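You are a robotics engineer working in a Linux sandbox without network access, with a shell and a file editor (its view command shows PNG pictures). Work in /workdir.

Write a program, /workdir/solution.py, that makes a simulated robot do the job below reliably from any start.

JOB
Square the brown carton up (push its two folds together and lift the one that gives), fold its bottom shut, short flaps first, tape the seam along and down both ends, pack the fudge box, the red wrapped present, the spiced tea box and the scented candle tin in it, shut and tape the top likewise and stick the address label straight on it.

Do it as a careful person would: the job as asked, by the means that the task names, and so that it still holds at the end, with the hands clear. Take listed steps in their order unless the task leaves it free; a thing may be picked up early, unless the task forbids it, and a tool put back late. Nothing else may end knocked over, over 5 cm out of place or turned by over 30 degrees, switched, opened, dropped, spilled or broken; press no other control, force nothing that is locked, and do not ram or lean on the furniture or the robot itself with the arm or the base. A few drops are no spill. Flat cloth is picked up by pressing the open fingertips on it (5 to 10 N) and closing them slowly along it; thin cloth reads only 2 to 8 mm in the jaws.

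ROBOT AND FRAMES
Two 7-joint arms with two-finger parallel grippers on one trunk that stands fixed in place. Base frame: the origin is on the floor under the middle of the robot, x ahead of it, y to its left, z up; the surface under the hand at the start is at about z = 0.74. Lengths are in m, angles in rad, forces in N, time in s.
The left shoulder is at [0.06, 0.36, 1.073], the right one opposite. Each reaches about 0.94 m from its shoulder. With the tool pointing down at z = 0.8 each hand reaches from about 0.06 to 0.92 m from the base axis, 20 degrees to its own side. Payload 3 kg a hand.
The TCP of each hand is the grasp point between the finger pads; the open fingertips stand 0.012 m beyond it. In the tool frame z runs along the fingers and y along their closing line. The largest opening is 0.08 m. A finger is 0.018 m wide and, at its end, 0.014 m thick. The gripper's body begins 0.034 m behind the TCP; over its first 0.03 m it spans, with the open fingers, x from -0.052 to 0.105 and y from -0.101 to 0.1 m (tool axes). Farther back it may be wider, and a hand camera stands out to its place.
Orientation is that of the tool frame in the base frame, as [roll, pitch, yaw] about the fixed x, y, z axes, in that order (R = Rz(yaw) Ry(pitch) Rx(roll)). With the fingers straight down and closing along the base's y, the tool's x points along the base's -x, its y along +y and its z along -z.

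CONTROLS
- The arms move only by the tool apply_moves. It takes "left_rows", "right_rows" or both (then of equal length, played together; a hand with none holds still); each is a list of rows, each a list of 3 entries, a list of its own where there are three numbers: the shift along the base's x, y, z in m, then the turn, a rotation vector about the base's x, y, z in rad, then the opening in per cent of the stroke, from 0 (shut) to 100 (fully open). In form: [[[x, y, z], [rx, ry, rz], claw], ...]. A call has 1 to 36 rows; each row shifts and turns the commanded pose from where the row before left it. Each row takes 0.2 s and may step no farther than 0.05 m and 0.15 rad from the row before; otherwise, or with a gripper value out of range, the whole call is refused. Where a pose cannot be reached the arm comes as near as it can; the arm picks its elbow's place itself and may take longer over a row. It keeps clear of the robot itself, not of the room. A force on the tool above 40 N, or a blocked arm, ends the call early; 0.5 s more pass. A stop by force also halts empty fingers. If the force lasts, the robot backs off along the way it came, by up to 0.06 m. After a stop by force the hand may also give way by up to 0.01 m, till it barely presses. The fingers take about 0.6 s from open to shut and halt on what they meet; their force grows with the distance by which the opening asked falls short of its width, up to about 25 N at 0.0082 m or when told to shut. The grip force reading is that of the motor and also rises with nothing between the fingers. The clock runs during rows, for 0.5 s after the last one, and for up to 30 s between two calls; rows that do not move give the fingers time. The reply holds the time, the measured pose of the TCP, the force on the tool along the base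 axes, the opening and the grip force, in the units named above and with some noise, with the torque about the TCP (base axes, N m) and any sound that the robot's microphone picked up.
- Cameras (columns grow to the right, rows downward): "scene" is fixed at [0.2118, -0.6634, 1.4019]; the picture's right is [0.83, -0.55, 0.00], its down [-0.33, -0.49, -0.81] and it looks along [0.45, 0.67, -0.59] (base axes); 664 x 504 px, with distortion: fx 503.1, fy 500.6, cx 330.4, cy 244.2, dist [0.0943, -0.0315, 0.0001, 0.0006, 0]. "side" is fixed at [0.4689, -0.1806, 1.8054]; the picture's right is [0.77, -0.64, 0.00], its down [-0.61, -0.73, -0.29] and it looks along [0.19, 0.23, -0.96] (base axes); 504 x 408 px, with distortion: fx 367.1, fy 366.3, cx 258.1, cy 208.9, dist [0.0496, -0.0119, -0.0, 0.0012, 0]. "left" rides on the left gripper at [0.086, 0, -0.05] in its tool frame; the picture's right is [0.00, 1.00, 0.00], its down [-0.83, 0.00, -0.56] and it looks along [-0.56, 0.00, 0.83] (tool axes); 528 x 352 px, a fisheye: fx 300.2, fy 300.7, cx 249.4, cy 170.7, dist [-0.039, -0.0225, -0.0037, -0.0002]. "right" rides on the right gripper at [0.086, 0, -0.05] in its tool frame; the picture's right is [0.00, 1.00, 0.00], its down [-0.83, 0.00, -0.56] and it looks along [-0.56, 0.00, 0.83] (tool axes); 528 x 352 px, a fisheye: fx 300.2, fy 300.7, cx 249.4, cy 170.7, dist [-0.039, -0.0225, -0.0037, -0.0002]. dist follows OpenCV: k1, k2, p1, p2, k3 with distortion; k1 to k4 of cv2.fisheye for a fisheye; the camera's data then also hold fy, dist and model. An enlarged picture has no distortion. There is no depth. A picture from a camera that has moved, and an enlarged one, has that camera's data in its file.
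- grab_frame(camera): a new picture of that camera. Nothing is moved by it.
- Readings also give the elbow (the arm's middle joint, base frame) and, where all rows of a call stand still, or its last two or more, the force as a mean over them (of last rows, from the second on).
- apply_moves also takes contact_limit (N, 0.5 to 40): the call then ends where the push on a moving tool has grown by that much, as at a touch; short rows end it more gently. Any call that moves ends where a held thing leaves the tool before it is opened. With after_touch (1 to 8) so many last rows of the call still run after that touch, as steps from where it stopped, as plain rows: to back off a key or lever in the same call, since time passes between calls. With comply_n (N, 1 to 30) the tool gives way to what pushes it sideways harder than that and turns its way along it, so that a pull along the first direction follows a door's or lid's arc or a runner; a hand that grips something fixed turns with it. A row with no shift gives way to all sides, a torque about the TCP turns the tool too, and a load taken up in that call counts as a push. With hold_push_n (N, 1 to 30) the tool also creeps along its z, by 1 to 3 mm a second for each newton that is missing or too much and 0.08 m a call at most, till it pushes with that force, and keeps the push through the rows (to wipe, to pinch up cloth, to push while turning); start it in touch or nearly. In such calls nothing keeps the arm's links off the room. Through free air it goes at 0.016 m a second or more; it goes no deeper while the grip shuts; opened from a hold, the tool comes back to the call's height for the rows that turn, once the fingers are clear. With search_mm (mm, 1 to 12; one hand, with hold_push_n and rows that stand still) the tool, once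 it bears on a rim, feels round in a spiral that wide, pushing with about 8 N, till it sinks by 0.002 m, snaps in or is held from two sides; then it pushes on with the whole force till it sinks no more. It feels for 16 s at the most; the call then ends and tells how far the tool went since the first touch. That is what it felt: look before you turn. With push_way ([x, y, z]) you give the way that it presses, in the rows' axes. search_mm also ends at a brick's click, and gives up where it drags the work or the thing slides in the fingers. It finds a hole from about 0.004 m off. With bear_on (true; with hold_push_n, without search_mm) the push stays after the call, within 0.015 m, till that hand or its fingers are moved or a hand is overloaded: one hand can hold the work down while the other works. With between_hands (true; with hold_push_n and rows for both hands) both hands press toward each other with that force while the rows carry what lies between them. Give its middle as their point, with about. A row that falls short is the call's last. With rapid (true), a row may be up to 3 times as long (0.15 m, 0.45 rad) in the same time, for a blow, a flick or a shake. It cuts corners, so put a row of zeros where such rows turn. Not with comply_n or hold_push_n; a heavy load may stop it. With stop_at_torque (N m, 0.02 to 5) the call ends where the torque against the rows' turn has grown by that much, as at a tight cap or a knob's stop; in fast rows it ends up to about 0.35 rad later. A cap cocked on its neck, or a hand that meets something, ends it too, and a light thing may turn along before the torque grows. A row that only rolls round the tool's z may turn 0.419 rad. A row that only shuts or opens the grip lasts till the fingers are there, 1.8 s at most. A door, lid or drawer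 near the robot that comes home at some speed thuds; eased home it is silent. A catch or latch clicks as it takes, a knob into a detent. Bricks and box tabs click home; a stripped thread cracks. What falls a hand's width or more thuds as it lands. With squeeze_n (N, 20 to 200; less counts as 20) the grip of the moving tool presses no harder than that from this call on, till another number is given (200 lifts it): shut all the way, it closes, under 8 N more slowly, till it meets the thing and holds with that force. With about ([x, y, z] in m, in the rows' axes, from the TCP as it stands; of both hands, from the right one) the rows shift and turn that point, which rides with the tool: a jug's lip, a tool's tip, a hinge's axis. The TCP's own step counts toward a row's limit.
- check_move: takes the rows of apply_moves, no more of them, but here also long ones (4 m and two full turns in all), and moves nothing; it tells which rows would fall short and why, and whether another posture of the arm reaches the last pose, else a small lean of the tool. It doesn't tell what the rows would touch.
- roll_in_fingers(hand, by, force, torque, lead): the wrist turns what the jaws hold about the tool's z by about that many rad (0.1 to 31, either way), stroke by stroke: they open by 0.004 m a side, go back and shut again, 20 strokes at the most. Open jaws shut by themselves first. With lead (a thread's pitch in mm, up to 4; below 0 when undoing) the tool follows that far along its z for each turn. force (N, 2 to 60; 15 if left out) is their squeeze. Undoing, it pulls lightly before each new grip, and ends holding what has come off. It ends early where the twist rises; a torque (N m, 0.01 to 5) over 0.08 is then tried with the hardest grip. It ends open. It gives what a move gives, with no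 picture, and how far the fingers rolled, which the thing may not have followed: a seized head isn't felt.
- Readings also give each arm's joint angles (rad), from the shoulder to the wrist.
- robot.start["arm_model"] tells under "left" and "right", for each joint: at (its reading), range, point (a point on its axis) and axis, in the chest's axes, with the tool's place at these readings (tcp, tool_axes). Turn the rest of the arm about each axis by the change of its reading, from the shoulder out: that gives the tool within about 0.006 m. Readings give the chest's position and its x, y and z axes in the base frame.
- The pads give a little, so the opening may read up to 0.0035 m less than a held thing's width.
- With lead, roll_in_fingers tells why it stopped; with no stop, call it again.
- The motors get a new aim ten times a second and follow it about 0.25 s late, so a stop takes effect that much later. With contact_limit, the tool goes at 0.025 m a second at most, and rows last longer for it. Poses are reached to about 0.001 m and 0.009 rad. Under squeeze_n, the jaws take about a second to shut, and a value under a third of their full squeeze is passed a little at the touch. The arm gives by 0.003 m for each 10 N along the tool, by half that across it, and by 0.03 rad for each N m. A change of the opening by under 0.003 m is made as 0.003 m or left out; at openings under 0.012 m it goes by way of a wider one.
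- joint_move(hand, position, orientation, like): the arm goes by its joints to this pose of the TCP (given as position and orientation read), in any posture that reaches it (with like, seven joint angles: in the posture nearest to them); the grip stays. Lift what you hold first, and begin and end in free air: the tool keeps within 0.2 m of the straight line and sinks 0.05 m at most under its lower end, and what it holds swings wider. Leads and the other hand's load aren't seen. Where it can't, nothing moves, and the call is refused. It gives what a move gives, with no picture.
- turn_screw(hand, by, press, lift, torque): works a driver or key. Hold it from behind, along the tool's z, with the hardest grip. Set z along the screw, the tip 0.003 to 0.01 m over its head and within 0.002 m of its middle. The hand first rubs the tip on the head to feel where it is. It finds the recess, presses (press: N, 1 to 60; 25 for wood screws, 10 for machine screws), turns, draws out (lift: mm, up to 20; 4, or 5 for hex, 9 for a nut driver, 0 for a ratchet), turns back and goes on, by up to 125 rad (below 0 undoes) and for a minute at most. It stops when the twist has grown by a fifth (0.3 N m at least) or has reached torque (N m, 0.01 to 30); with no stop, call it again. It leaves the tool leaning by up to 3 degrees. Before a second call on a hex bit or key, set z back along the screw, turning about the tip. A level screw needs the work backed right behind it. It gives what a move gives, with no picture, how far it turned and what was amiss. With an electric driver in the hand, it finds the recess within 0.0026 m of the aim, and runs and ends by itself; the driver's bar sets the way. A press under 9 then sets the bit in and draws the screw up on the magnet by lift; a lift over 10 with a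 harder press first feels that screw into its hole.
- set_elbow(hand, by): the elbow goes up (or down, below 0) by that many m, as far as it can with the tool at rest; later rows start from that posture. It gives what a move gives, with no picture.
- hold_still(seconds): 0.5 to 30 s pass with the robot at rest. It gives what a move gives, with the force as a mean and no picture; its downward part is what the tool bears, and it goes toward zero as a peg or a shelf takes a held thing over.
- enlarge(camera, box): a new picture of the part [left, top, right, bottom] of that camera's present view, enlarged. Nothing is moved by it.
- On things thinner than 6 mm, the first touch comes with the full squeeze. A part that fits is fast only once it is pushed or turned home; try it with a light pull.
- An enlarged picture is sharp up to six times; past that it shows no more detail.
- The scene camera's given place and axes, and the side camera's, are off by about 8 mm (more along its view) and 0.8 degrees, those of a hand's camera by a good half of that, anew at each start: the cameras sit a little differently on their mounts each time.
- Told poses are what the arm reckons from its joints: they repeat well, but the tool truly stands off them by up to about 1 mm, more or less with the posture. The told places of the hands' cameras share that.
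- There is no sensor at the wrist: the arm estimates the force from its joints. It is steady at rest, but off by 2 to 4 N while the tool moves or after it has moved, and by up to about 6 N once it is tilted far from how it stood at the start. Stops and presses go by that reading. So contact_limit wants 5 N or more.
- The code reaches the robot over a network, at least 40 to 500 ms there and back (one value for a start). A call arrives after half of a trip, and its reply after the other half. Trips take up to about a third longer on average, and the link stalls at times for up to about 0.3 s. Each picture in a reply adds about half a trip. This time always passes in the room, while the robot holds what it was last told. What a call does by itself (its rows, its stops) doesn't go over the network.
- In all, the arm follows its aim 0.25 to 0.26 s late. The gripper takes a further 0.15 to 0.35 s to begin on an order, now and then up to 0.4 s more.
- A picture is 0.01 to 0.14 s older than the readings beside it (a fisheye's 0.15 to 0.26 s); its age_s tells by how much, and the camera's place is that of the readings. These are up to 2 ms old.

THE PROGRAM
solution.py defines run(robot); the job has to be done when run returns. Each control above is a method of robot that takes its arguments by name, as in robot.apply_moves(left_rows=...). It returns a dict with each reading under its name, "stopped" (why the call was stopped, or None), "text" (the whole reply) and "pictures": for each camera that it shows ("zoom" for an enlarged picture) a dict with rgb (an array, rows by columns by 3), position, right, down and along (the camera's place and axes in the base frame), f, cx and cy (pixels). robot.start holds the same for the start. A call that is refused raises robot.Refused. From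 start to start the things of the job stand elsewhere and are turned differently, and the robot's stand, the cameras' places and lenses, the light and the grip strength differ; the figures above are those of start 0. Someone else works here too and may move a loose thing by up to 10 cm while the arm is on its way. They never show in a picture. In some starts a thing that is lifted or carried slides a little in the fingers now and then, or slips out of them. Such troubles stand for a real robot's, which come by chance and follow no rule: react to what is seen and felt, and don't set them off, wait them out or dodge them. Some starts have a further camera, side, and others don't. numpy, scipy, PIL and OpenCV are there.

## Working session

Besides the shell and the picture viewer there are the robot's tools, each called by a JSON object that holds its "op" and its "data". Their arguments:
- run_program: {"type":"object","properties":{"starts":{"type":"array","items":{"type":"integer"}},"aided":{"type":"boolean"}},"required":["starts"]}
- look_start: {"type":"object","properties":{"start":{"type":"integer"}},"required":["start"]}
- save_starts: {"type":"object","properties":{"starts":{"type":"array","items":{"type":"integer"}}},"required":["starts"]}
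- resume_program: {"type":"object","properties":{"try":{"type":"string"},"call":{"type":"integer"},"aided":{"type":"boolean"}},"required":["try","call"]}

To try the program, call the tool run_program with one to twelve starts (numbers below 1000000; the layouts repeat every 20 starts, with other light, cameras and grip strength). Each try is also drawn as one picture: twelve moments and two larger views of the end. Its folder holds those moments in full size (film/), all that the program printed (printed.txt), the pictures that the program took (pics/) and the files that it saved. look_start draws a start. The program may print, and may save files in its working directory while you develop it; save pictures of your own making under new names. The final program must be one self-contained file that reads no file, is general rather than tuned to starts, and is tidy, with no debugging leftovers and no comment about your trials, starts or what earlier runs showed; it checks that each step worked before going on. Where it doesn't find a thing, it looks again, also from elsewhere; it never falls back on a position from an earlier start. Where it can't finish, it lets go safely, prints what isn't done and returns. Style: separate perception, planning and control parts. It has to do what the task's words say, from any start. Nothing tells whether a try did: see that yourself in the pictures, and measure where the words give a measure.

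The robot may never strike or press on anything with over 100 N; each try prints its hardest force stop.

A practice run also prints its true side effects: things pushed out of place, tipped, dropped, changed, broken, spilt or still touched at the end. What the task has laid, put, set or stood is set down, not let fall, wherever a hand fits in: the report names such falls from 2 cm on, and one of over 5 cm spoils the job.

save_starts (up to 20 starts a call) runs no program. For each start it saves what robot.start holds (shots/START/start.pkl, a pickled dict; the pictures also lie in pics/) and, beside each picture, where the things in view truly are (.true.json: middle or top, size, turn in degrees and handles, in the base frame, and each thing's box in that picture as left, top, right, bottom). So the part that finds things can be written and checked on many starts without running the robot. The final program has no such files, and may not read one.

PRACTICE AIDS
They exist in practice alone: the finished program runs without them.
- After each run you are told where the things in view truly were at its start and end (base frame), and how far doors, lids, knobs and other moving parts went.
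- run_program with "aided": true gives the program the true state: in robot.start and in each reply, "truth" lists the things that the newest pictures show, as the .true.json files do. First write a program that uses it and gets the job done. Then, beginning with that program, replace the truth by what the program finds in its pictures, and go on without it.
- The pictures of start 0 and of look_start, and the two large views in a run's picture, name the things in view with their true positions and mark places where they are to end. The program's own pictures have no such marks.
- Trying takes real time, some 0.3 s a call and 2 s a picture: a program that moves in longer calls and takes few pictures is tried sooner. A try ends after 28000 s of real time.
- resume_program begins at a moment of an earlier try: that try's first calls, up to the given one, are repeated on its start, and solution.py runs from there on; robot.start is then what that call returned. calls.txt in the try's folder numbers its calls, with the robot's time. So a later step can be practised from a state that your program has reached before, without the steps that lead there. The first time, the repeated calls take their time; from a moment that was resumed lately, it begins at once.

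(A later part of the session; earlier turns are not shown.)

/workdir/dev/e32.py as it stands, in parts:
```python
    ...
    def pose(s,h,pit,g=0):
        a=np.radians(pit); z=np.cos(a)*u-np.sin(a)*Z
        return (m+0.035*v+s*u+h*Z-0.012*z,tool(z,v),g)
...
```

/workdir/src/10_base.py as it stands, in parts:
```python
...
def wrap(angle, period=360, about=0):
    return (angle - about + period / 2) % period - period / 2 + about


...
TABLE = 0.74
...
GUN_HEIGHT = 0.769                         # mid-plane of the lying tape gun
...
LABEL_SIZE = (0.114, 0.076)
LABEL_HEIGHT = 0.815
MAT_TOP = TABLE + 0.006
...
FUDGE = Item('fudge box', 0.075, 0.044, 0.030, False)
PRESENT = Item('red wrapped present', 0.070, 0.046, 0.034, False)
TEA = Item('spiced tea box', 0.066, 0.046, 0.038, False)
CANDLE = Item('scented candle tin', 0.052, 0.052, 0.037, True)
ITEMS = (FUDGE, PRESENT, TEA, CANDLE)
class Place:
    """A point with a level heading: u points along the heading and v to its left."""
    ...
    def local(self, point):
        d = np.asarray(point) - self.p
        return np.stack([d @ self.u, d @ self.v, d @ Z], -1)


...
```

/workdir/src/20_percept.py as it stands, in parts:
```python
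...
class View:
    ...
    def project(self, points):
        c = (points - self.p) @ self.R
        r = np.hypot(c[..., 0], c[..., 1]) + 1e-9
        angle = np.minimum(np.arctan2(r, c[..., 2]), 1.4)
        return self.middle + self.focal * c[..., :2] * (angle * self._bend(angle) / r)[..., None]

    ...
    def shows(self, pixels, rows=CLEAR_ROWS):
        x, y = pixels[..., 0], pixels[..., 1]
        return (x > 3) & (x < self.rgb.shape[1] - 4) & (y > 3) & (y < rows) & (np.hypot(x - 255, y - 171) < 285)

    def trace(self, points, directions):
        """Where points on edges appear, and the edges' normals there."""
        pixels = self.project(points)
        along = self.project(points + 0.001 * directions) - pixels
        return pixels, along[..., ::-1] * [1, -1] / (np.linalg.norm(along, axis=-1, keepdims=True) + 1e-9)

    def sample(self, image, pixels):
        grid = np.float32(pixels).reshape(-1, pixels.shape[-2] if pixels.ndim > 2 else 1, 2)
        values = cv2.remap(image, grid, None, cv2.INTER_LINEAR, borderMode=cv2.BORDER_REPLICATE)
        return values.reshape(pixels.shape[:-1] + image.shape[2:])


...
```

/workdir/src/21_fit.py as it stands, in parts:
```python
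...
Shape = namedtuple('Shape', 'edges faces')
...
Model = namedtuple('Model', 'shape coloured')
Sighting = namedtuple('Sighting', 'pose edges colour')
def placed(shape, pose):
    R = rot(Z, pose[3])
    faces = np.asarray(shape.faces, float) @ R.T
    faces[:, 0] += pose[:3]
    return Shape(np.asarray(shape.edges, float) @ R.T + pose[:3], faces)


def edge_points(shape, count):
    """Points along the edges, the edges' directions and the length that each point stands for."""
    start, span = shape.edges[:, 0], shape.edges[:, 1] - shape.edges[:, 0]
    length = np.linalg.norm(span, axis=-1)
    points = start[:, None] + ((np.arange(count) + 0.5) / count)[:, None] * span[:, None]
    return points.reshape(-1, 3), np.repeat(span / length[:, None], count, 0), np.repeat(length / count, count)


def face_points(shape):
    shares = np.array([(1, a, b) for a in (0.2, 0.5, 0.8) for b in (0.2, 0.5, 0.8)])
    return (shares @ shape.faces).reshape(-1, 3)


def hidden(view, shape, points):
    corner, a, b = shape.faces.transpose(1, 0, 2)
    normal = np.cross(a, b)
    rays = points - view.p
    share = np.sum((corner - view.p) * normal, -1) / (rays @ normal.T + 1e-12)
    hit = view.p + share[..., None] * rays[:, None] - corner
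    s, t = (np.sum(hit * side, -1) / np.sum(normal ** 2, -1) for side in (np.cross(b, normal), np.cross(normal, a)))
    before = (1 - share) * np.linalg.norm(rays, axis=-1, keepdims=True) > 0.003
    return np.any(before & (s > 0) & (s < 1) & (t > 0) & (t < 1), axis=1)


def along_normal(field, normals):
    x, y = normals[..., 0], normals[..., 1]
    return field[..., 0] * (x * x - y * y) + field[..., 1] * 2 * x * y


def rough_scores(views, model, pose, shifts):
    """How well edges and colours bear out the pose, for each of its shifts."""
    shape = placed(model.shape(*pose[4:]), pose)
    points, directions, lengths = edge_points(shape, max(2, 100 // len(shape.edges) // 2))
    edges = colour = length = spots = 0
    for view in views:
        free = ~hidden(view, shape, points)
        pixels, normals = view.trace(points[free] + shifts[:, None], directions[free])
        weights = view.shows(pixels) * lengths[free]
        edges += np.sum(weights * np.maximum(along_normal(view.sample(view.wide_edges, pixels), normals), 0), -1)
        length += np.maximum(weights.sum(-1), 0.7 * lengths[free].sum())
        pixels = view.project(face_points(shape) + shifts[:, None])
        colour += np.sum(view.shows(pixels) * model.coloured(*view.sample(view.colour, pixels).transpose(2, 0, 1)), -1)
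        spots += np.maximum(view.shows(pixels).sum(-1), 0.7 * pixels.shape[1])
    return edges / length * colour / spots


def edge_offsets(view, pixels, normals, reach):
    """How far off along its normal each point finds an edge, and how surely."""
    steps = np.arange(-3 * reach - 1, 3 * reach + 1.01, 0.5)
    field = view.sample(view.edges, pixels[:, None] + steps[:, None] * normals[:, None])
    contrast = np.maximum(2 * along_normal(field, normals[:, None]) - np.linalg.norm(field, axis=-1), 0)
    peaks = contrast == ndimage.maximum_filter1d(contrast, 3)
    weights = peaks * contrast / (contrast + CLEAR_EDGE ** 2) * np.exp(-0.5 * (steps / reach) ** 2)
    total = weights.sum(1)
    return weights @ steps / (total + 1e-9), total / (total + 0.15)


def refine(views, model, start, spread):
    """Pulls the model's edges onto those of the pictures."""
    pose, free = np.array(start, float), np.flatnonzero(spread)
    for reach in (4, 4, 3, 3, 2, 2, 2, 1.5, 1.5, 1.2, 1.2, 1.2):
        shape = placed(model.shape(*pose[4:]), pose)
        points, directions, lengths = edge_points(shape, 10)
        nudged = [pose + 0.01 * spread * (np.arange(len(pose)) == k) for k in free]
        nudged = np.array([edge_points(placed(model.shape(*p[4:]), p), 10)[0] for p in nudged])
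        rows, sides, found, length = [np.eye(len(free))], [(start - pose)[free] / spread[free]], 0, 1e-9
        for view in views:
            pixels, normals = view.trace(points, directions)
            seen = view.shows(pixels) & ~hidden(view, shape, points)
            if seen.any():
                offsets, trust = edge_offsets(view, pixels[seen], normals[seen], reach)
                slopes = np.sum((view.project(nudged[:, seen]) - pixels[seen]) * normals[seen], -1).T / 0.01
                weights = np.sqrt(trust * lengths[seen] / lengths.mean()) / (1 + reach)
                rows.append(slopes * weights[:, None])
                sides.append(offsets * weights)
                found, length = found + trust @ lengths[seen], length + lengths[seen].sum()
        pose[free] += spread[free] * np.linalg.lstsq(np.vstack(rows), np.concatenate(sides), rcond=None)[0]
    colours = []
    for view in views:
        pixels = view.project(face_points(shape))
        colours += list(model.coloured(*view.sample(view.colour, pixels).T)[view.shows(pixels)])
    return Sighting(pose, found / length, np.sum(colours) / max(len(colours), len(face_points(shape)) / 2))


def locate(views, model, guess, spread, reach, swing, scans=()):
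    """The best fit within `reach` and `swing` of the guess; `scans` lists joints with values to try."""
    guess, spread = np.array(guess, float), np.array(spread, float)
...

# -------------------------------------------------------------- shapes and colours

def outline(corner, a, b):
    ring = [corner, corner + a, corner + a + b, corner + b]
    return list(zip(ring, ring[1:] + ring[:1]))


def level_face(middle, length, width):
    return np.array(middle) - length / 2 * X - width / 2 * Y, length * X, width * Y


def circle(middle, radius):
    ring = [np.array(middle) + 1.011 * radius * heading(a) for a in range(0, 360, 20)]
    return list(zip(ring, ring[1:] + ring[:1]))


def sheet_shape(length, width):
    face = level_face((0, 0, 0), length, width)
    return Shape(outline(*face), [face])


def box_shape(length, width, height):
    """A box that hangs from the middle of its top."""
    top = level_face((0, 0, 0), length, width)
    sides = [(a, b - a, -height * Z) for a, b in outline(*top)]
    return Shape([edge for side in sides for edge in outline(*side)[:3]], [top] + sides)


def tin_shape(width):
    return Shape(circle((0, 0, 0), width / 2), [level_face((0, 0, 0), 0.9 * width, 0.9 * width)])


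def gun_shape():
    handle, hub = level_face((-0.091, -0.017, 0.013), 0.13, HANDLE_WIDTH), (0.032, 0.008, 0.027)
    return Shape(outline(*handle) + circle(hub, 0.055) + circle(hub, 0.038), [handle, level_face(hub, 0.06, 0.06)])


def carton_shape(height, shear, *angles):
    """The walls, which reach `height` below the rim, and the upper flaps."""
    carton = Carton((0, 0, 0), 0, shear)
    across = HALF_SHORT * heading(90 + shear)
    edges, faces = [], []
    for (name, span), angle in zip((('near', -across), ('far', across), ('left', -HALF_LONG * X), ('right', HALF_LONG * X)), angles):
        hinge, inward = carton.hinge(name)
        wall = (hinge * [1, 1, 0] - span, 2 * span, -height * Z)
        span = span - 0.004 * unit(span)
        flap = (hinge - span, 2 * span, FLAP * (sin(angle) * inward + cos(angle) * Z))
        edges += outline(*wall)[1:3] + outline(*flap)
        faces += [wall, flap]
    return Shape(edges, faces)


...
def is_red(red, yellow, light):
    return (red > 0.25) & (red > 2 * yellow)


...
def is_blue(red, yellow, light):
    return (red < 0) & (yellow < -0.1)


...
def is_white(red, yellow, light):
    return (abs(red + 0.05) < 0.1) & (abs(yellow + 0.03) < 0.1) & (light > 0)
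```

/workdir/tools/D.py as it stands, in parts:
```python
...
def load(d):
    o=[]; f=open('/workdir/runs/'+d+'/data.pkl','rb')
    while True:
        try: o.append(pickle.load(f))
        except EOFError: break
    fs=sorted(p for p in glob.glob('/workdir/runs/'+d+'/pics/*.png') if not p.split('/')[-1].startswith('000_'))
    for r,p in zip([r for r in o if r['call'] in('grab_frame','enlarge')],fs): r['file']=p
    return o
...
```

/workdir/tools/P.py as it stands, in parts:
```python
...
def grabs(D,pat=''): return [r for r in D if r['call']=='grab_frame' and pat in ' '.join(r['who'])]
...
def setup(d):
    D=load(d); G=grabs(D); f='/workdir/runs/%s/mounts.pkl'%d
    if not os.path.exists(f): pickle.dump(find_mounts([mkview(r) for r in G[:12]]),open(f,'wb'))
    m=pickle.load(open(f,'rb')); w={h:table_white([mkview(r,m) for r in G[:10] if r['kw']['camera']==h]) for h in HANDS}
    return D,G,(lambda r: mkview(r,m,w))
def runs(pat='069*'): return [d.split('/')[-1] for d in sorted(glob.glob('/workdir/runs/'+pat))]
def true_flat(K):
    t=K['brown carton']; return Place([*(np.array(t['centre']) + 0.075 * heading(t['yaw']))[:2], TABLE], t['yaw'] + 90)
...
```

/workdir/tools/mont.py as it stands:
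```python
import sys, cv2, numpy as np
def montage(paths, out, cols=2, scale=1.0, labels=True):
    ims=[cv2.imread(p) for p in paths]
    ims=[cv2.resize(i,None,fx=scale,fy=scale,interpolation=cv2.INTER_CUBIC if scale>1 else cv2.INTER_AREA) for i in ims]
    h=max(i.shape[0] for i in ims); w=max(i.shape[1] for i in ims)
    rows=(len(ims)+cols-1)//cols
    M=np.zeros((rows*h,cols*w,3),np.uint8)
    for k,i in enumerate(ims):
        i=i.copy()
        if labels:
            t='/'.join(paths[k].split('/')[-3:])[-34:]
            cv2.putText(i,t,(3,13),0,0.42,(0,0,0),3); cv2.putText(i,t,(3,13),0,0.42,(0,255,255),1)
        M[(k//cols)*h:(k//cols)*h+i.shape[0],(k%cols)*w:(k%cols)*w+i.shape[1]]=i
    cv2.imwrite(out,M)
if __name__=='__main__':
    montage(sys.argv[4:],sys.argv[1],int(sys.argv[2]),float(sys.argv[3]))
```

View /tmp/m.png

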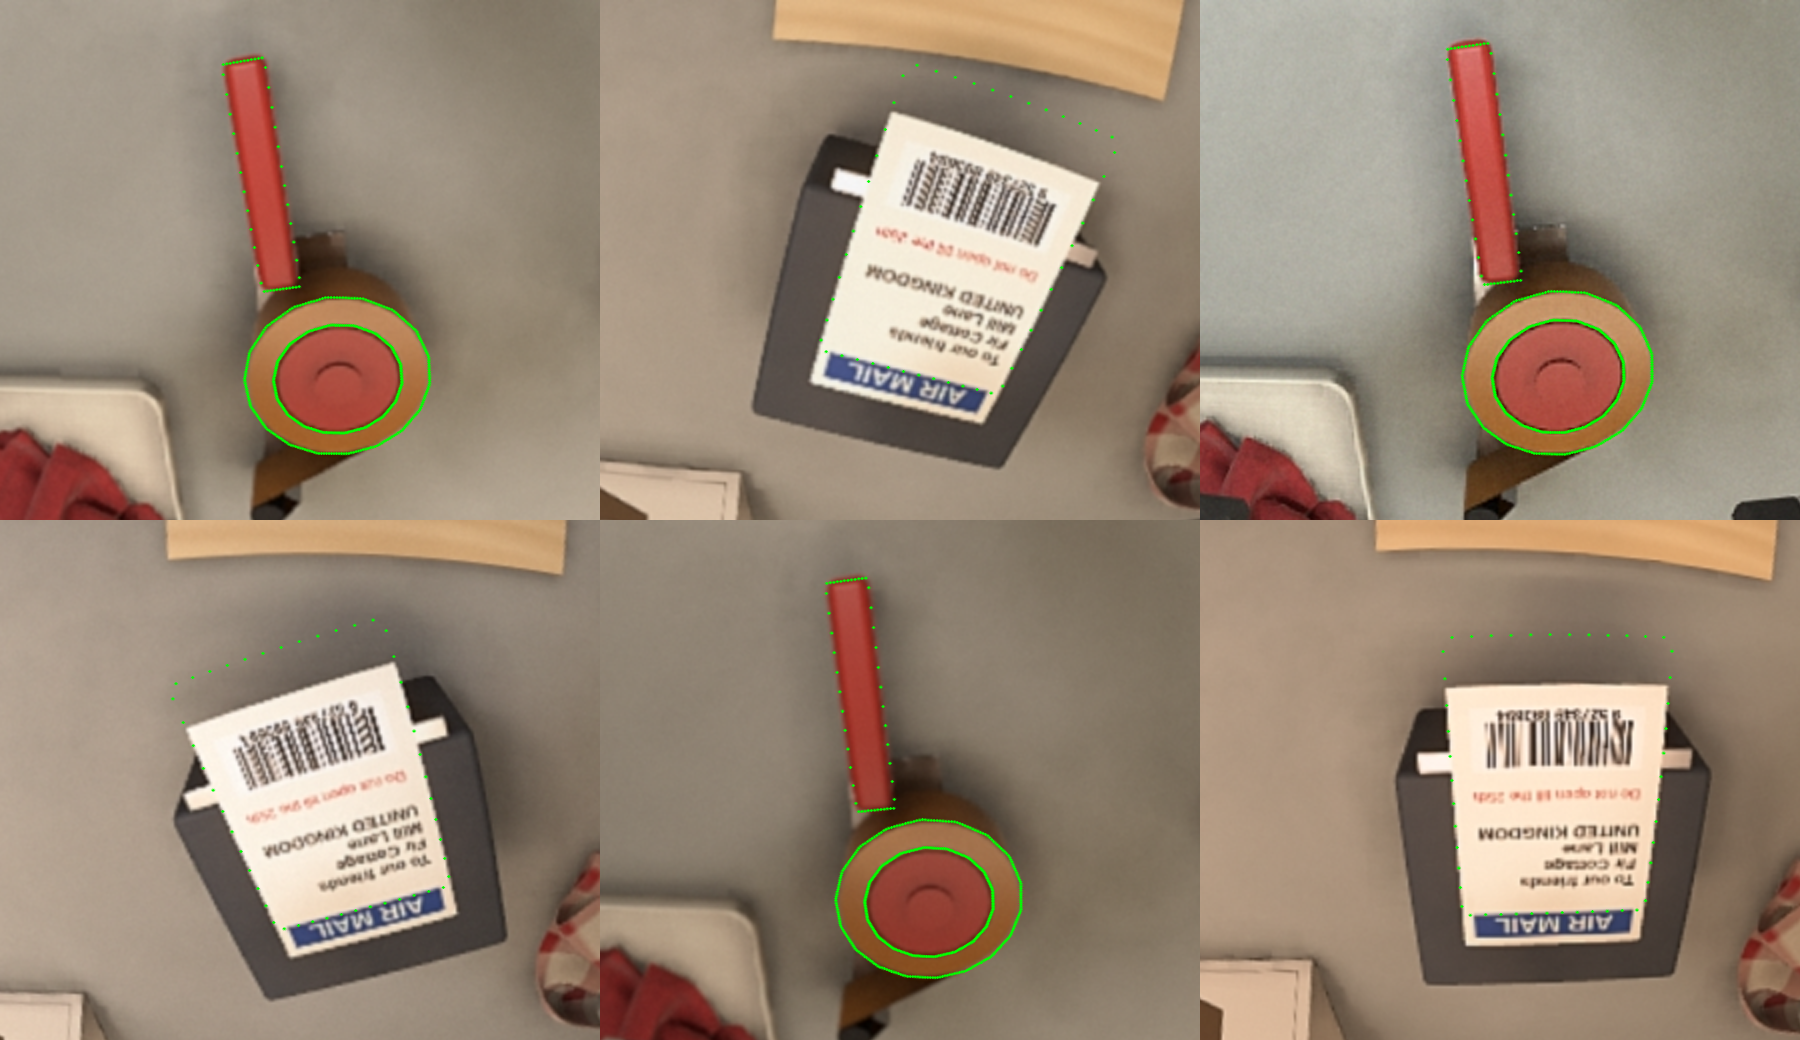

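```bash
cd /workdir; cat > /tmp/f.py <<'E'
exec(open('/workdir/tools/P.py').read())
def gs(hx,hy,hz,r1,r2,x0,x1,y,z,w):
    handle, hub = level_face(((x0+x1)/2, y, z), x1-x0, w), (hx,hy,hz)
    return Shape(outline(*handle) + circle(hub, r1) + circle(hub, r2), [handle, level_face(hub, 0.06, 0.06)])
def ls(l,w,bx,bl,bw):
    f=level_face((0,0,0),l,w); return Shape(outline(*f)+outline(*level_face((bx,0,0),bl,bw)),[f])
def cs(r1,r2): return Shape(circle((0,0,0),r1)+circle((0,0,0),r2),[level_face((0,0,0),.04,.04)])
A=[];B=[];C=[]
for d in runs():
    D,G,mk=setup(d); K=G[11]['known']; t=K['red tape gun']
    V=[mk(r) for r in [G[3],G[5],G[7],G[9],G[10]]+grabs(D,'take_gun')[:1]]
    s=refine(V,Model(gs,is_red),np.array([*t['centre'][:2],GUN_HEIGHT,t['yaw'],.036,.009,.025,.055,.038,-.151,-.021,-.016,.012,.022]),np.array([0]*4+[.005]*10)); A.append(s.pose[4:])
    t=K['address label']; V=[mk(r) for r in [G[2],G[4],G[6],G[8]]+grabs(D,'stick_label')[:1]]
    s=refine(V,Model(ls,is_red),np.array([*t['centre'],t['yaw']+90,.114,.076,.046,.014,.07]),np.array([.002,.002,.002,1]+[.003]*5)); B.append([*(s.pose[:3]-t['centre']),*s.pose[4:]])
    t=K[CANDLE.name]; P=[r for r in G if '<lambda>' in str(r['who'])]; V=[mk(r) for r in [G[4],G[6],G[8]]+P[12:14]]
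    s=refine(V,Model(cs,is_red),np.array([*t['centre'][:2],MAT_TOP+.037,0,.026,.022]),np.array([.002,.002,.002,0]+[.003]*2)); C.append([s.pose[2]-MAT_TOP,*s.pose[4:]])
for a in (A,B,C): print(np.median(a,0)*1000,np.std(a,0)*1000)
E
python3 /tmp/f.py; P=runs/069_start30/pics; python3 tools/mont.py /tmp/m.png 3 1.2 $(python3 - <<'E'
exec(open('/workdir/tools/P.py').read())
G=grabs(load('069_start30')); P=[r for r in G if '<lambda>' in str(r['who'])]
print(*[P[i]['file'] for i in (5,9,13,6,10,14)])
E
)
```

```text
[  36.74   10.07   24.03   53.87   37.33 -152.15  -21.85  -18.41   13.03   17.37] [0.43 1.01 1.01 0.09 0.19 0.4  0.46 1.01 1.59 0.53]
[ -0.06   0.23   0.29 115.97  77.52  46.75  13.72  76.05] [0.49 1.21 0.88 0.27 0.32 1.12 2.15 2.36]
[31.46 24.43 24.07] [2.29 0.58 1.09]
```

View /tmp/m.png

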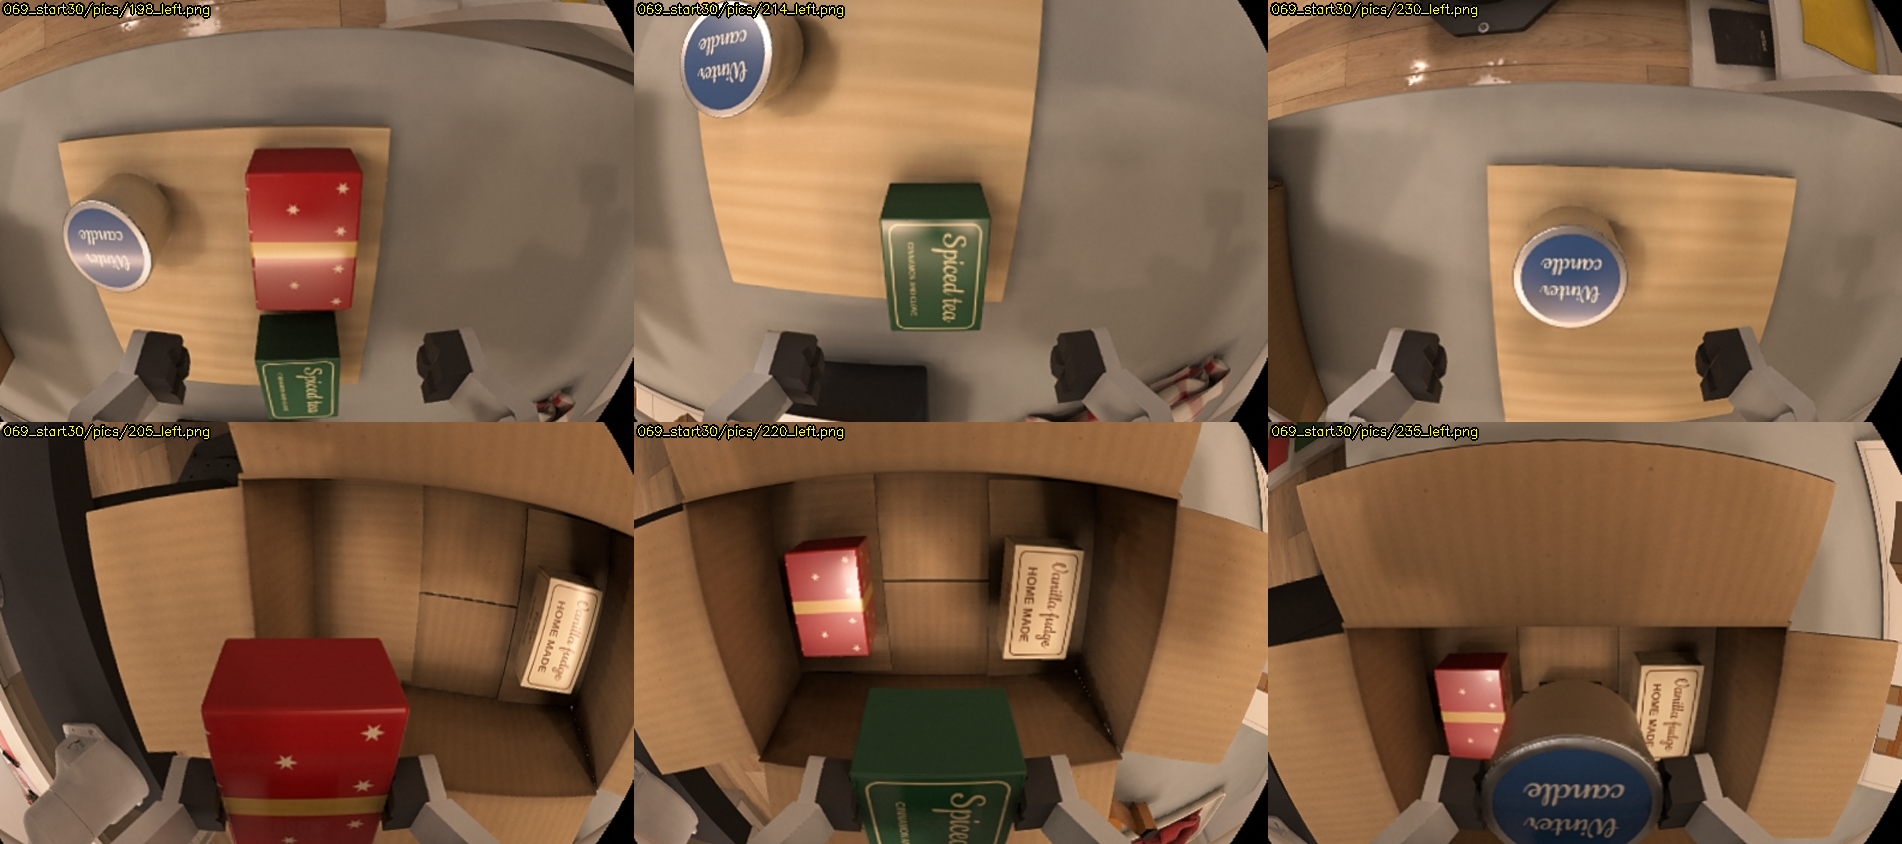

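```bash
cd /workdir; python3 - <<'E'
s=open('src/21_fit.py').read()
a=s.index('def face_points'); b=s.index('def hidden')
s=s[:a]+'''def colour_share(views, model, faces, shifts=np.zeros((1, 3))):
    """For each shift, the share of the faces that shows the thing's colour."""
    spots = (np.array([(1, a, b) for a in (0.2, 0.5, 0.8) for b in (0.2, 0.5, 0.8)]) @ faces).reshape(-1, 3)
    coloured = shown = 0
    for view in views:
        pixels = view.project(spots + shifts[:, None])
        inside = view.shows(pixels)
        coloured += np.sum(inside & model.coloured(*view.sample(view.colour, pixels).transpose(2, 0, 1)), -1)
        shown += inside.sum(-1)
    return coloured / np.maximum(shown, 0.8 * len(spots))


'''+s[b:]
a=s.index('def rough_scores'); b=s.index('def edge_offsets')
s=s[:a]+'''def rough_scores(views, model, pose, shifts=np.zeros((1, 3))):
    """How well colours and blurred edges bear out the pose, for each of its shifts."""
    shape = placed(model.shape(*pose[4:]), pose)
    scores = colour_share(views, model, shape.faces[:1], shifts)
    likely = scores > 0.3
    if not likely.any():
        return 0 * scores
    points, directions, lengths = edge_points(shape, max(2, 60 // len(shape.edges)))
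    found = shown = 0
    for view in views:
        free = ~hidden(view, shape, points)
        pixels, normals = view.trace(points[free] + shifts[likely, None], directions[free])
        weights = view.shows(pixels) * lengths[free] / lengths[free].sum()
        found += np.sum(weights * np.maximum(along_normal(view.sample(view.wide_edges, pixels), normals), 0), -1)
        shown += weights.sum(-1)
    scores[likely] = found / (shown + 0.3) * np.minimum(colour_share(views, model, shape.faces, shifts[likely]), 0.7)
    return scores * likely


'''+s[b:]
a=s.index('def edge_offsets'); b=s.index('# ------')
s=s[:a]+'''def edge_offsets(view, pixels, normals, reach):
    """How far off along its normal each point finds an edge, and how strong a one."""
    steps = np.arange(-3 * reach - 1, 3 * reach + 1.01, 0.5)
    field = view.sample(view.edges, pixels[:, None] + steps[:, None] * normals[:, None])
    contrast = np.maximum(2 * along_normal(field, normals[:, None]) - np.linalg.norm(field, axis=-1), 0)
    peaks = contrast == ndimage.maximum_filter1d(contrast, 3)
    weights = peaks * contrast / (contrast + CLEAR_EDGE ** 2) * np.exp(-0.5 * (steps / reach) ** 2)
    strength = weights.sum(1)
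    return weights @ steps / (strength + 1e-9), strength


def refine(views, model, start, spread):
    """Pulls the model's edges onto those of the pictures; `spread` is how unsure `start` is."""
    pose, free = start.copy(), np.flatnonzero(spread)
    for reach in (4, 4, 3, 3, 2, 2, 2, 1.5, 1.5, 1.2, 1.2, 1.2):
        shape = placed(model.shape(*pose[4:]), pose)
        points, directions, lengths = edge_points(shape, 10)
        nudged = np.array([edge_points(placed(model.shape(*p[4:]), p), 10)[0] for p in pose + 0.01 * np.diag(spread)[free]])
        rows, sides, found, shown = [np.eye(len(free))], [(start - pose)[free] / spread[free]], 0, 0
        for view in views:
            pixels, normals = view.trace(points, directions)
            unhidden = ~hidden(view, shape, points)
            seen = view.shows(pixels) & unhidden
            if seen.any():
                offsets, strength = edge_offsets(view, pixels[seen], normals[seen], reach)
                slopes = np.sum((view.project(nudged[:, seen]) - pixels[seen]) * normals[seen], -1).T / 0.01
                weights = np.sqrt(strength / (strength + 0.15) * lengths[seen] / lengths.mean()) / (1 + reach)
                rows.append(slopes * weights[:, None])
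                sides.append(offsets * weights)
                shares = lengths[seen] / lengths[unhidden].sum()
                found, shown = found + (strength > 0.2) @ shares, shown + shares.sum()
        pose[free] += spread[free] * np.linalg.lstsq(np.vstack(rows), np.concatenate(sides), rcond=None)[0]
    return Sighting(pose, found / max(shown, 0.85), colour_share(views, model, shape.faces)[0])


def locate(views, model, guess, spread, reach, swing, scans=()):
    """The best fit within `reach` (in x and y) and `swing` of the guess; `scans` lists joints with values to try."""
    guess, spread = np.array(guess, float), np.array(spread, float)
    size = np.linalg.norm(np.array(model.shape(*guess[4:]).edges)[..., :2], axis=-1).max()
    step = 0.018 * min(view.p[2] - guess[2] + 0.02 for view in views)
    xs, ys, yaws = (np.arange(-(half // by), half // by + 1) * by
                    for half, by in zip((*np.broadcast_to(reach, 2), swing), (step, step, np.degrees(step / size))))
    shifts = np.stack(np.meshgrid(xs, ys, [0.0]), -1).reshape(-1, 3)
    poses = guess + np.outer(yaws, np.arange(len(guess)) == 3)
    scores = np.array([rough_scores(views, model, pose, shifts) for pose in poses])
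    tops = ndimage.maximum_filter(scores.reshape(len(yaws), len(ys), len(xs)), 3).reshape(scores.shape)
    sightings = [Sighting(guess, 0, 0)]
    for i, j in sorted(np.argwhere((scores == tops) & (scores > 0)), key=lambda peak: -scores[tuple(peak)])[:5]:
        pose = poses[i].copy()
        pose[:3] += shifts[j]
        for k, values in scans:
            pose = max((np.where(np.arange(len(pose)) == k, value, pose) for value in values),
                       key=lambda tried: rough_scores(views, model, tried)[0])
        sightings.append(refine(views, model, pose, spread))
    return max(sightings, key=lambda sighting: sighting.edges * min(sighting.colour, 0.6))


'''+s[b:]
a=s.index('def tin_shape'); b=s.index('def carton_shape')
s=s[:a]+'''def tin_shape(width):
    return Shape(circle((0, 0, 0), width / 2) + circle((0, 0, -0.001), width / 2 - 0.0035),
                 [level_face((0, 0, 0), 0.9 * width, 0.9 * width)])


def label_shape():
    """The label with its blue bar."""
    sheet = sheet_shape(LABEL_SIZE[0] + 0.002, LABEL_SIZE[1] + 0.0015)
    return sheet._replace(edges=sheet.edges + outline(*level_face((0.0465, 0, 0), 0.014, 0.07))[1::2])


def gun_shape():
    """The upper face of the handle, and the rims of the roll and of its hub."""
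    handle, hub = level_face((-0.087, -0.0184, 0.013), 0.13, 0.0185), (0.0367, 0.010, 0.024)
    return Shape(outline(*handle) + circle(hub, 0.0539) + circle(hub, 0.0373), [level_face(hub, 0.06, 0.06), handle])


'''+s[b:]
s=s.replace('''    return (abs(red + 0.05) < 0.1) & (abs(yellow + 0.03) < 0.1) & (light > 0)''','''    return (abs(red + 0.05) < 0.1) & (abs(yellow + 0.05) < 0.1) & (light > 0.1)''')
s=s.replace("(red > 0.25) & (red > 2 * yellow)","(red > 0.2) & (red > 2 * yellow)").replace("(red < 0) & (yellow < -0.1)","(red < 0.02) & (yellow < -0.1)")
s=s.replace("faces += [wall, flap]","faces += [flap, wall]")
open('src/21_fit.py','w').write(s)
E
cat > /tmp/f.py <<'E'
exec(open('/workdir/tools/P.py').read())
COL={FUDGE:is_cream,PRESENT:is_red,TEA:is_green,CANDLE:is_blue}
def IM(it): return Model((lambda: tin_shape(it.width)) if it.round else (lambda: box_shape(it.length,it.width,it.height)),COL[it])
def rep(T,s,t0,per=180): return ' | %s y%3.0f e%.2f c%.2f %.0fs'%(np.round(T.local(s.pose[:3])*1000).astype(int),wrap(s.pose[3]-T.yaw,per),s.edges,s.colour,time.time()-t0)
for d in runs():
    D,G,mk=setup(d); K=G[11]['known']; V=[mk(G[k]) for k in (2,3,6,7)]; o=d[-2:]
    for it in ITEMS:
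        t=K[it.name]; T=Place(np.array(t['centre'])+it.height/2*Z,wrap(t['yaw'],180)); t0=time.time()
        o+=rep(T,locate(V,IM(it),(0.66,0,MAT_TOP+it.height,0),(.01,.01,.002,0 if it.round else 5),(0.22,0.55),0 if it.round else 90),t0,1e-9 if it.round else 180)
    print(o); o='  '
    t=K['red tape gun']; T=Place([*t['centre'][:2],GUN_HEIGHT],t['yaw']); t0=time.time()
    o+=rep(T,locate(V,Model(gun_shape,is_red),(0.66,0,GUN_HEIGHT,0),(.01,.01,.001,5),(0.22,0.55),180),t0,360)
    t=K['address label']; T=Place(t['centre'],t['yaw']+90); t0=time.time()
    o+=rep(T,locate(V,Model(label_shape,is_white),(0.66,0,LABEL_HEIGHT,0),(.01,.01,.002,5),(0.22,0.55),180),t0,360)
    t0=time.time(); o+=rep(true_flat(K),locate(V,Model(lambda: sheet_shape(0.251,0.372),is_card),(0.66,0,TABLE+.007,0),(.01,.01,.002,5),(0.22,0.55),90),t0)
    print(o)
E
python3 /tmp/f.py
```

```text
26 | [ 0  1 -1] y  0 e0.85 c1.00 3s | [ 1  2 -1] y  0 e0.89 c0.78 1s | [0 1 0] y -0 e0.95 c0.72 1s | [ 1  0 -4] y -0 e0.86 c1.00 0s
   | [ 0  1 -1] y -0 e0.97 c1.00 11s | [0 1 0] y  0 e0.97 c0.68 5s | [-1  0  8] y -0 e0.93 c1.00 23s
28 | [0 1 0] y  0 e0.82 c0.98 3s | [-1  2 -1] y  0 e0.91 c0.81 2s | [0 1 0] y -0 e0.94 c0.77 1s | [ 1 -1 -5] y -0 e0.89 c1.00 0s
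   | [1 0 1] y -0 e0.98 c1.00 15s | [-1  1  1] y  0 e0.99 c0.67 13s | [0 2 9] y  1 e0.93 c1.00 25s
29 | [-1  1 -1] y  0 e0.82 c1.00 3s | [-2  1 -1] y  1 e0.89 c0.81 2s | [-1  1 -1] y  0 e0.96 c0.78 1s | [ 1 -2 -5] y -0 e0.90 c1.00 0s
   | [ 1  1 -1] y  0 e0.98 c1.00 14s | [-1  1 -1] y  0 e0.97 c0.60 8s | [0 1 7] y  1 e0.90 c1.00 23s
30 | [ 1  0 -1] y  0 e0.82 c0.98 3s | [ 1  1 -1] y  1 e0.90 c0.81 2s | [ 2  0 -1] y -0 e0.94 c0.74 1s | [-1  0 -5] y  0 e0.91 c1.00 0s
   | [ 0 -1  0] y -0 e0.98 c1.00 16s | [-4 -1 -1] y180 e0.84 c0.68 7s | [-1 -1  8] y  0 e0.88 c1.00 26s
32 | [ 0  2 -1] y -1 e0.79 c0.99 3s | [-1  3 -1] y -0 e0.88 c0.80 2s | [0 2 0] y -0 e0.93 c0.70 1s | [-1 -1 -6] y -0 e0.86 c1.00 0s
   | [ 0  0 -2] y  0 e0.97 c1.00 16s | [ 0  3 -1] y -0 e0.99 c0.71 12s | [-1  2  7] y -0 e0.88 c1.00 26s
33 | [-1  0  0] y  0 e0.80 c1.00 3s | [-1  0  0] y  0 e0.87 c0.81 2s | [-1  0  1] y -1 e0.95 c0.69 1s | [ 2 -2 -4] y -0 e0.87 c1.00 0s
   | [0 1 0] y  0 e0.96 c1.00 16s | [-1  0  1] y -0 e0.97 c0.56 16s | [0 0 7] y  1 e0.94 c1.00 28s
34 | [ 1 -1  0] y  0 e0.87 c0.97 4s | [ 0  0 -1] y -0 e0.93 c0.80 2s | [1 0 0] y  0 e0.96 c0.79 1s | [ 2  0 -5] y -0 e0.85 c1.00 0s
   | [1 0 1] y  0 e0.99 c1.00 16s | [0 0 1] y  0 e0.96 c0.57 5s | [1 1 8] y  0 e0.86 c1.00 20s
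35 | [ 0 -2 -2] y -1 e0.80 c1.00 3s | [ 1 -2 -2] y  0 e0.92 c0.79 2s | [ 0 -2 -2] y -1 e0.94 c0.77 1s | [-3  1 -6] y  0 e0.90 c1.00 0s
   | [ 0 -1 -1] y  0 e0.97 c1.00 14s | [ 0 -2 -1] y  0 e0.98 c0.56 11s | [-1 -2  8] y  0 e0.87 c1.00 26s
36 | [-1  0 -1] y -1 e0.85 c0.99 3s | [-1  2 -2] y  0 e0.90 c0.76 2s | [-1  1 -1] y -0 e0.93 c0.69 1s | [ 0  1 -4] y -0 e0.85 c1.00 0s
   | [0 0 0] y -0 e0.97 c1.00 15s | [0 1 0] y -0 e0.99 c0.70 6s | [0 1 9] y  0 e0.90 c1.00 24s
37 | [ 1  0 -1] y  0 e0.78 c0.82 3s | [ 1  1 -1] y -0 e0.89 c0.78 2s | [ 1  0 -1] y -0 e0.90 c0.67 1s | [ 1  0 -5] y -0 e0.89 c1.00 0s
   | [ 1 -2  1] y -0 e0.97 c1.00 13s | [0 0 0] y  0 e0.95 c0.68 7s | [1 0 6] y  1 e0.88 c1.00 23s
```

```bash
cd /workdir; ls src; python3 - <<'E'
s=open('src/21_fit.py').read()
s=s.replace("    likely = scores > 0.3\n","    likely = scores > max(0.3, 0.7 * scores.max())\n")
a=s.index('def locate'); b=s.index('# ------')
s=s[:a]+'''def locate(views, model, guess, spread, reach, swing, scans=()):
    """The best fit within `reach` (in x and y) and `swing` of the guess; `scans` lists joints with values to try."""
    guess, spread = np.array(guess, float), np.array(spread, float)
    shape = model.shape(*guess[4:])
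    size = np.linalg.norm(np.array(shape.edges)[..., :2], axis=-1).max()
    step = max(0.018 * min(view.p[2] - guess[2] + 0.02 for view in views), size / 24)
    xs, ys, yaws = (np.arange(-(half // by), half // by + 1) * by
                    for half, by in zip((*np.broadcast_to(reach, 2), swing), (step, step, np.degrees(step / size))))
    shifts = np.stack(np.meshgrid(xs, ys, [0.0]), -1).reshape(-1, 3)
    # only places near the thing's colour are tried
    middle = np.array([1, 0.5, 0.5]) @ shape.faces[0]
    speck = np.array([level_face(guess[:3] + middle[2] * Z, 0.02, 0.02)])
    coloured = colour_share(views, model, speck, shifts).reshape(len(ys), len(xs)) > 0.3
    near = ndimage.maximum_filter(coloured, 2 * int(np.hypot(*middle[:2]) / step) + 3).ravel()
    sightings = [Sighting(guess, 0, 0)]
    if not near.any():
        return sightings[0]
    poses = guess + np.outer(yaws, np.arange(len(guess)) == 3)
    scores = np.zeros((len(poses), len(shifts)))
    scores[:, near] = [rough_scores(views, model, pose, shifts[near]) for pose in poses]
    tops = ndimage.maximum_filter(scores.reshape(len(yaws), len(ys), len(xs)), 3).reshape(scores.shape)
    for i, j in sorted(np.argwhere((scores == tops) & (scores > 0)), key=lambda peak: -scores[tuple(peak)])[:6]:
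        pose = poses[i].copy()
        pose[:3] += shifts[j]
        for k, values in scans:
            pose = max((np.where(np.arange(len(pose)) == k, value, pose) for value in values),
                       key=lambda tried: rough_scores(views, model, tried)[0])
        sightings.append(refine(views, model, pose, spread))
    return max(sightings, key=lambda sighting: sighting.edges * min(sighting.colour, 0.6))


'''+s[b:]
open('src/21_fit.py','w').write(s)
E
sed -i 's/(.01,.01,.002,5),(0.22,0.55),180),t0,360)/(.01,.01,.002,5),(0.22,0.55),75),t0,360)/' /tmp/f.py; python3 /tmp/f.py
```

```text
10_base.py
20_percept.py
21_fit.py
30_plan.py
40_control.py
50_job.py
80_truth.py
90_dev.py
26 | [ 0  1 -1] y  0 e0.85 c1.00 1s | [ 1  2 -1] y  0 e0.89 c0.78 0s | [0 1 0] y -0 e0.95 c0.72 0s | [ 1  0 -4] y -0 e0.86 c1.00 0s
   | [ 0  1 -1] y -0 e0.97 c1.00 3s | [0 1 0] y  0 e0.97 c0.68 1s | [-1  0  8] y -0 e0.93 c1.00 3s
28 | [0 1 0] y  0 e0.82 c0.98 1s | [-1  2 -1] y -0 e0.91 c0.81 0s | [0 1 0] y -0 e0.94 c0.77 0s | [ 1 -1 -5] y -0 e0.89 c1.00 0s
   | [1 0 0] y -0 e0.98 c1.00 3s | [-1  1  1] y  0 e0.99 c0.67 1s | [0 2 9] y  1 e0.93 c1.00 3s
29 | [-1  1 -1] y  0 e0.82 c1.00 1s | [-2  2 -1] y  0 e0.90 c0.81 0s | [-1  1 -1] y  0 e0.96 c0.78 0s | [ 1 -2 -5] y -0 e0.90 c1.00 0s
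   | [ 1  1 -1] y  0 e0.98 c1.00 4s | [-1  1 -1] y  0 e0.97 c0.60 1s | [0 1 7] y  1 e0.90 c1.00 3s
30 | [ 1  0 -1] y  0 e0.82 c0.98 1s | [ 1  1 -1] y  0 e0.90 c0.81 0s | [ 2  0 -1] y -0 e0.94 c0.74 0s | [-1  0 -5] y  0 e0.91 c1.00 0s
   | [ 0 -1  0] y -0 e0.98 c1.00 3s | [24 -1 -1] y -1 e0.71 c0.60 0s | [-1 -1  8] y  0 e0.89 c1.00 3s
32 | [ 0  2 -1] y -1 e0.79 c0.99 1s | [-1  3 -1] y  0 e0.88 c0.80 0s | [0 2 0] y -0 e0.93 c0.70 0s | [-1 -1 -6] y -0 e0.86 c1.00 0s
   | [ 0  0 -2] y  0 e0.97 c1.00 2s | [ 0  3 -1] y -0 e0.99 c0.71 1s | [-1  2  7] y -0 e0.88 c1.00 2s
33 | [-1  0  0] y  0 e0.80 c1.00 1s | [-1  0  0] y  0 e0.87 c0.79 0s | [-1  0  1] y -1 e0.95 c0.69 0s | [ 2 -2 -4] y -0 e0.87 c1.00 0s
   | [0 1 0] y  0 e0.96 c1.00 2s | [-1  0  1] y -0 e0.97 c0.56 1s | [0 0 7] y  1 e0.93 c1.00 2s
34 | [ 1 -1  0] y  0 e0.87 c0.97 1s | [ 0  0 -1] y -0 e0.92 c0.80 0s | [1 0 0] y  0 e0.96 c0.79 0s | [ 2  0 -5] y -0 e0.85 c1.00 0s
   | [1 0 1] y  0 e0.99 c1.00 2s | [0 0 1] y  0 e0.96 c0.57 0s | [2 0 8] y  0 e0.84 c1.00 2s
35 | [ 0 -2 -2] y -1 e0.80 c1.00 1s | [ 1 -2 -2] y  1 e0.92 c0.79 0s | [ 0 -2 -2] y -1 e0.94 c0.77 0s | [-3  1 -6] y  0 e0.90 c1.00 0s
   | [ 0 -1 -1] y  0 e0.97 c1.00 2s | [ 0 -2 -1] y  0 e0.98 c0.56 1s | [-1 -2  8] y  0 e0.87 c1.00 2s
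36 | [-1  0 -1] y -1 e0.85 c0.99 1s | [-1  2 -2] y  0 e0.90 c0.76 0s | [-1  1 -1] y -0 e0.93 c0.69 0s | [ 0  1 -4] y -0 e0.85 c1.00 0s
   | [0 0 0] y -0 e0.97 c1.00 2s | [0 1 0] y -0 e0.99 c0.70 0s | [0 1 9] y  0 e0.90 c1.00 2s
37 | [ 1  0 -1] y  0 e0.78 c0.82 1s | [ 1  1 -1] y -0 e0.89 c0.78 0s | [ 1  0 -1] y -0 e0.90 c0.67 0s | [ 1  0 -5] y -0 e0.89 c1.00 0s
   | [ 1 -2  1] y -0 e0.97 c1.00 2s | [0 0 0] y  0 e0.95 c0.68 0s | [1 0 6] y  1 e0.88 c1.00 2s
```

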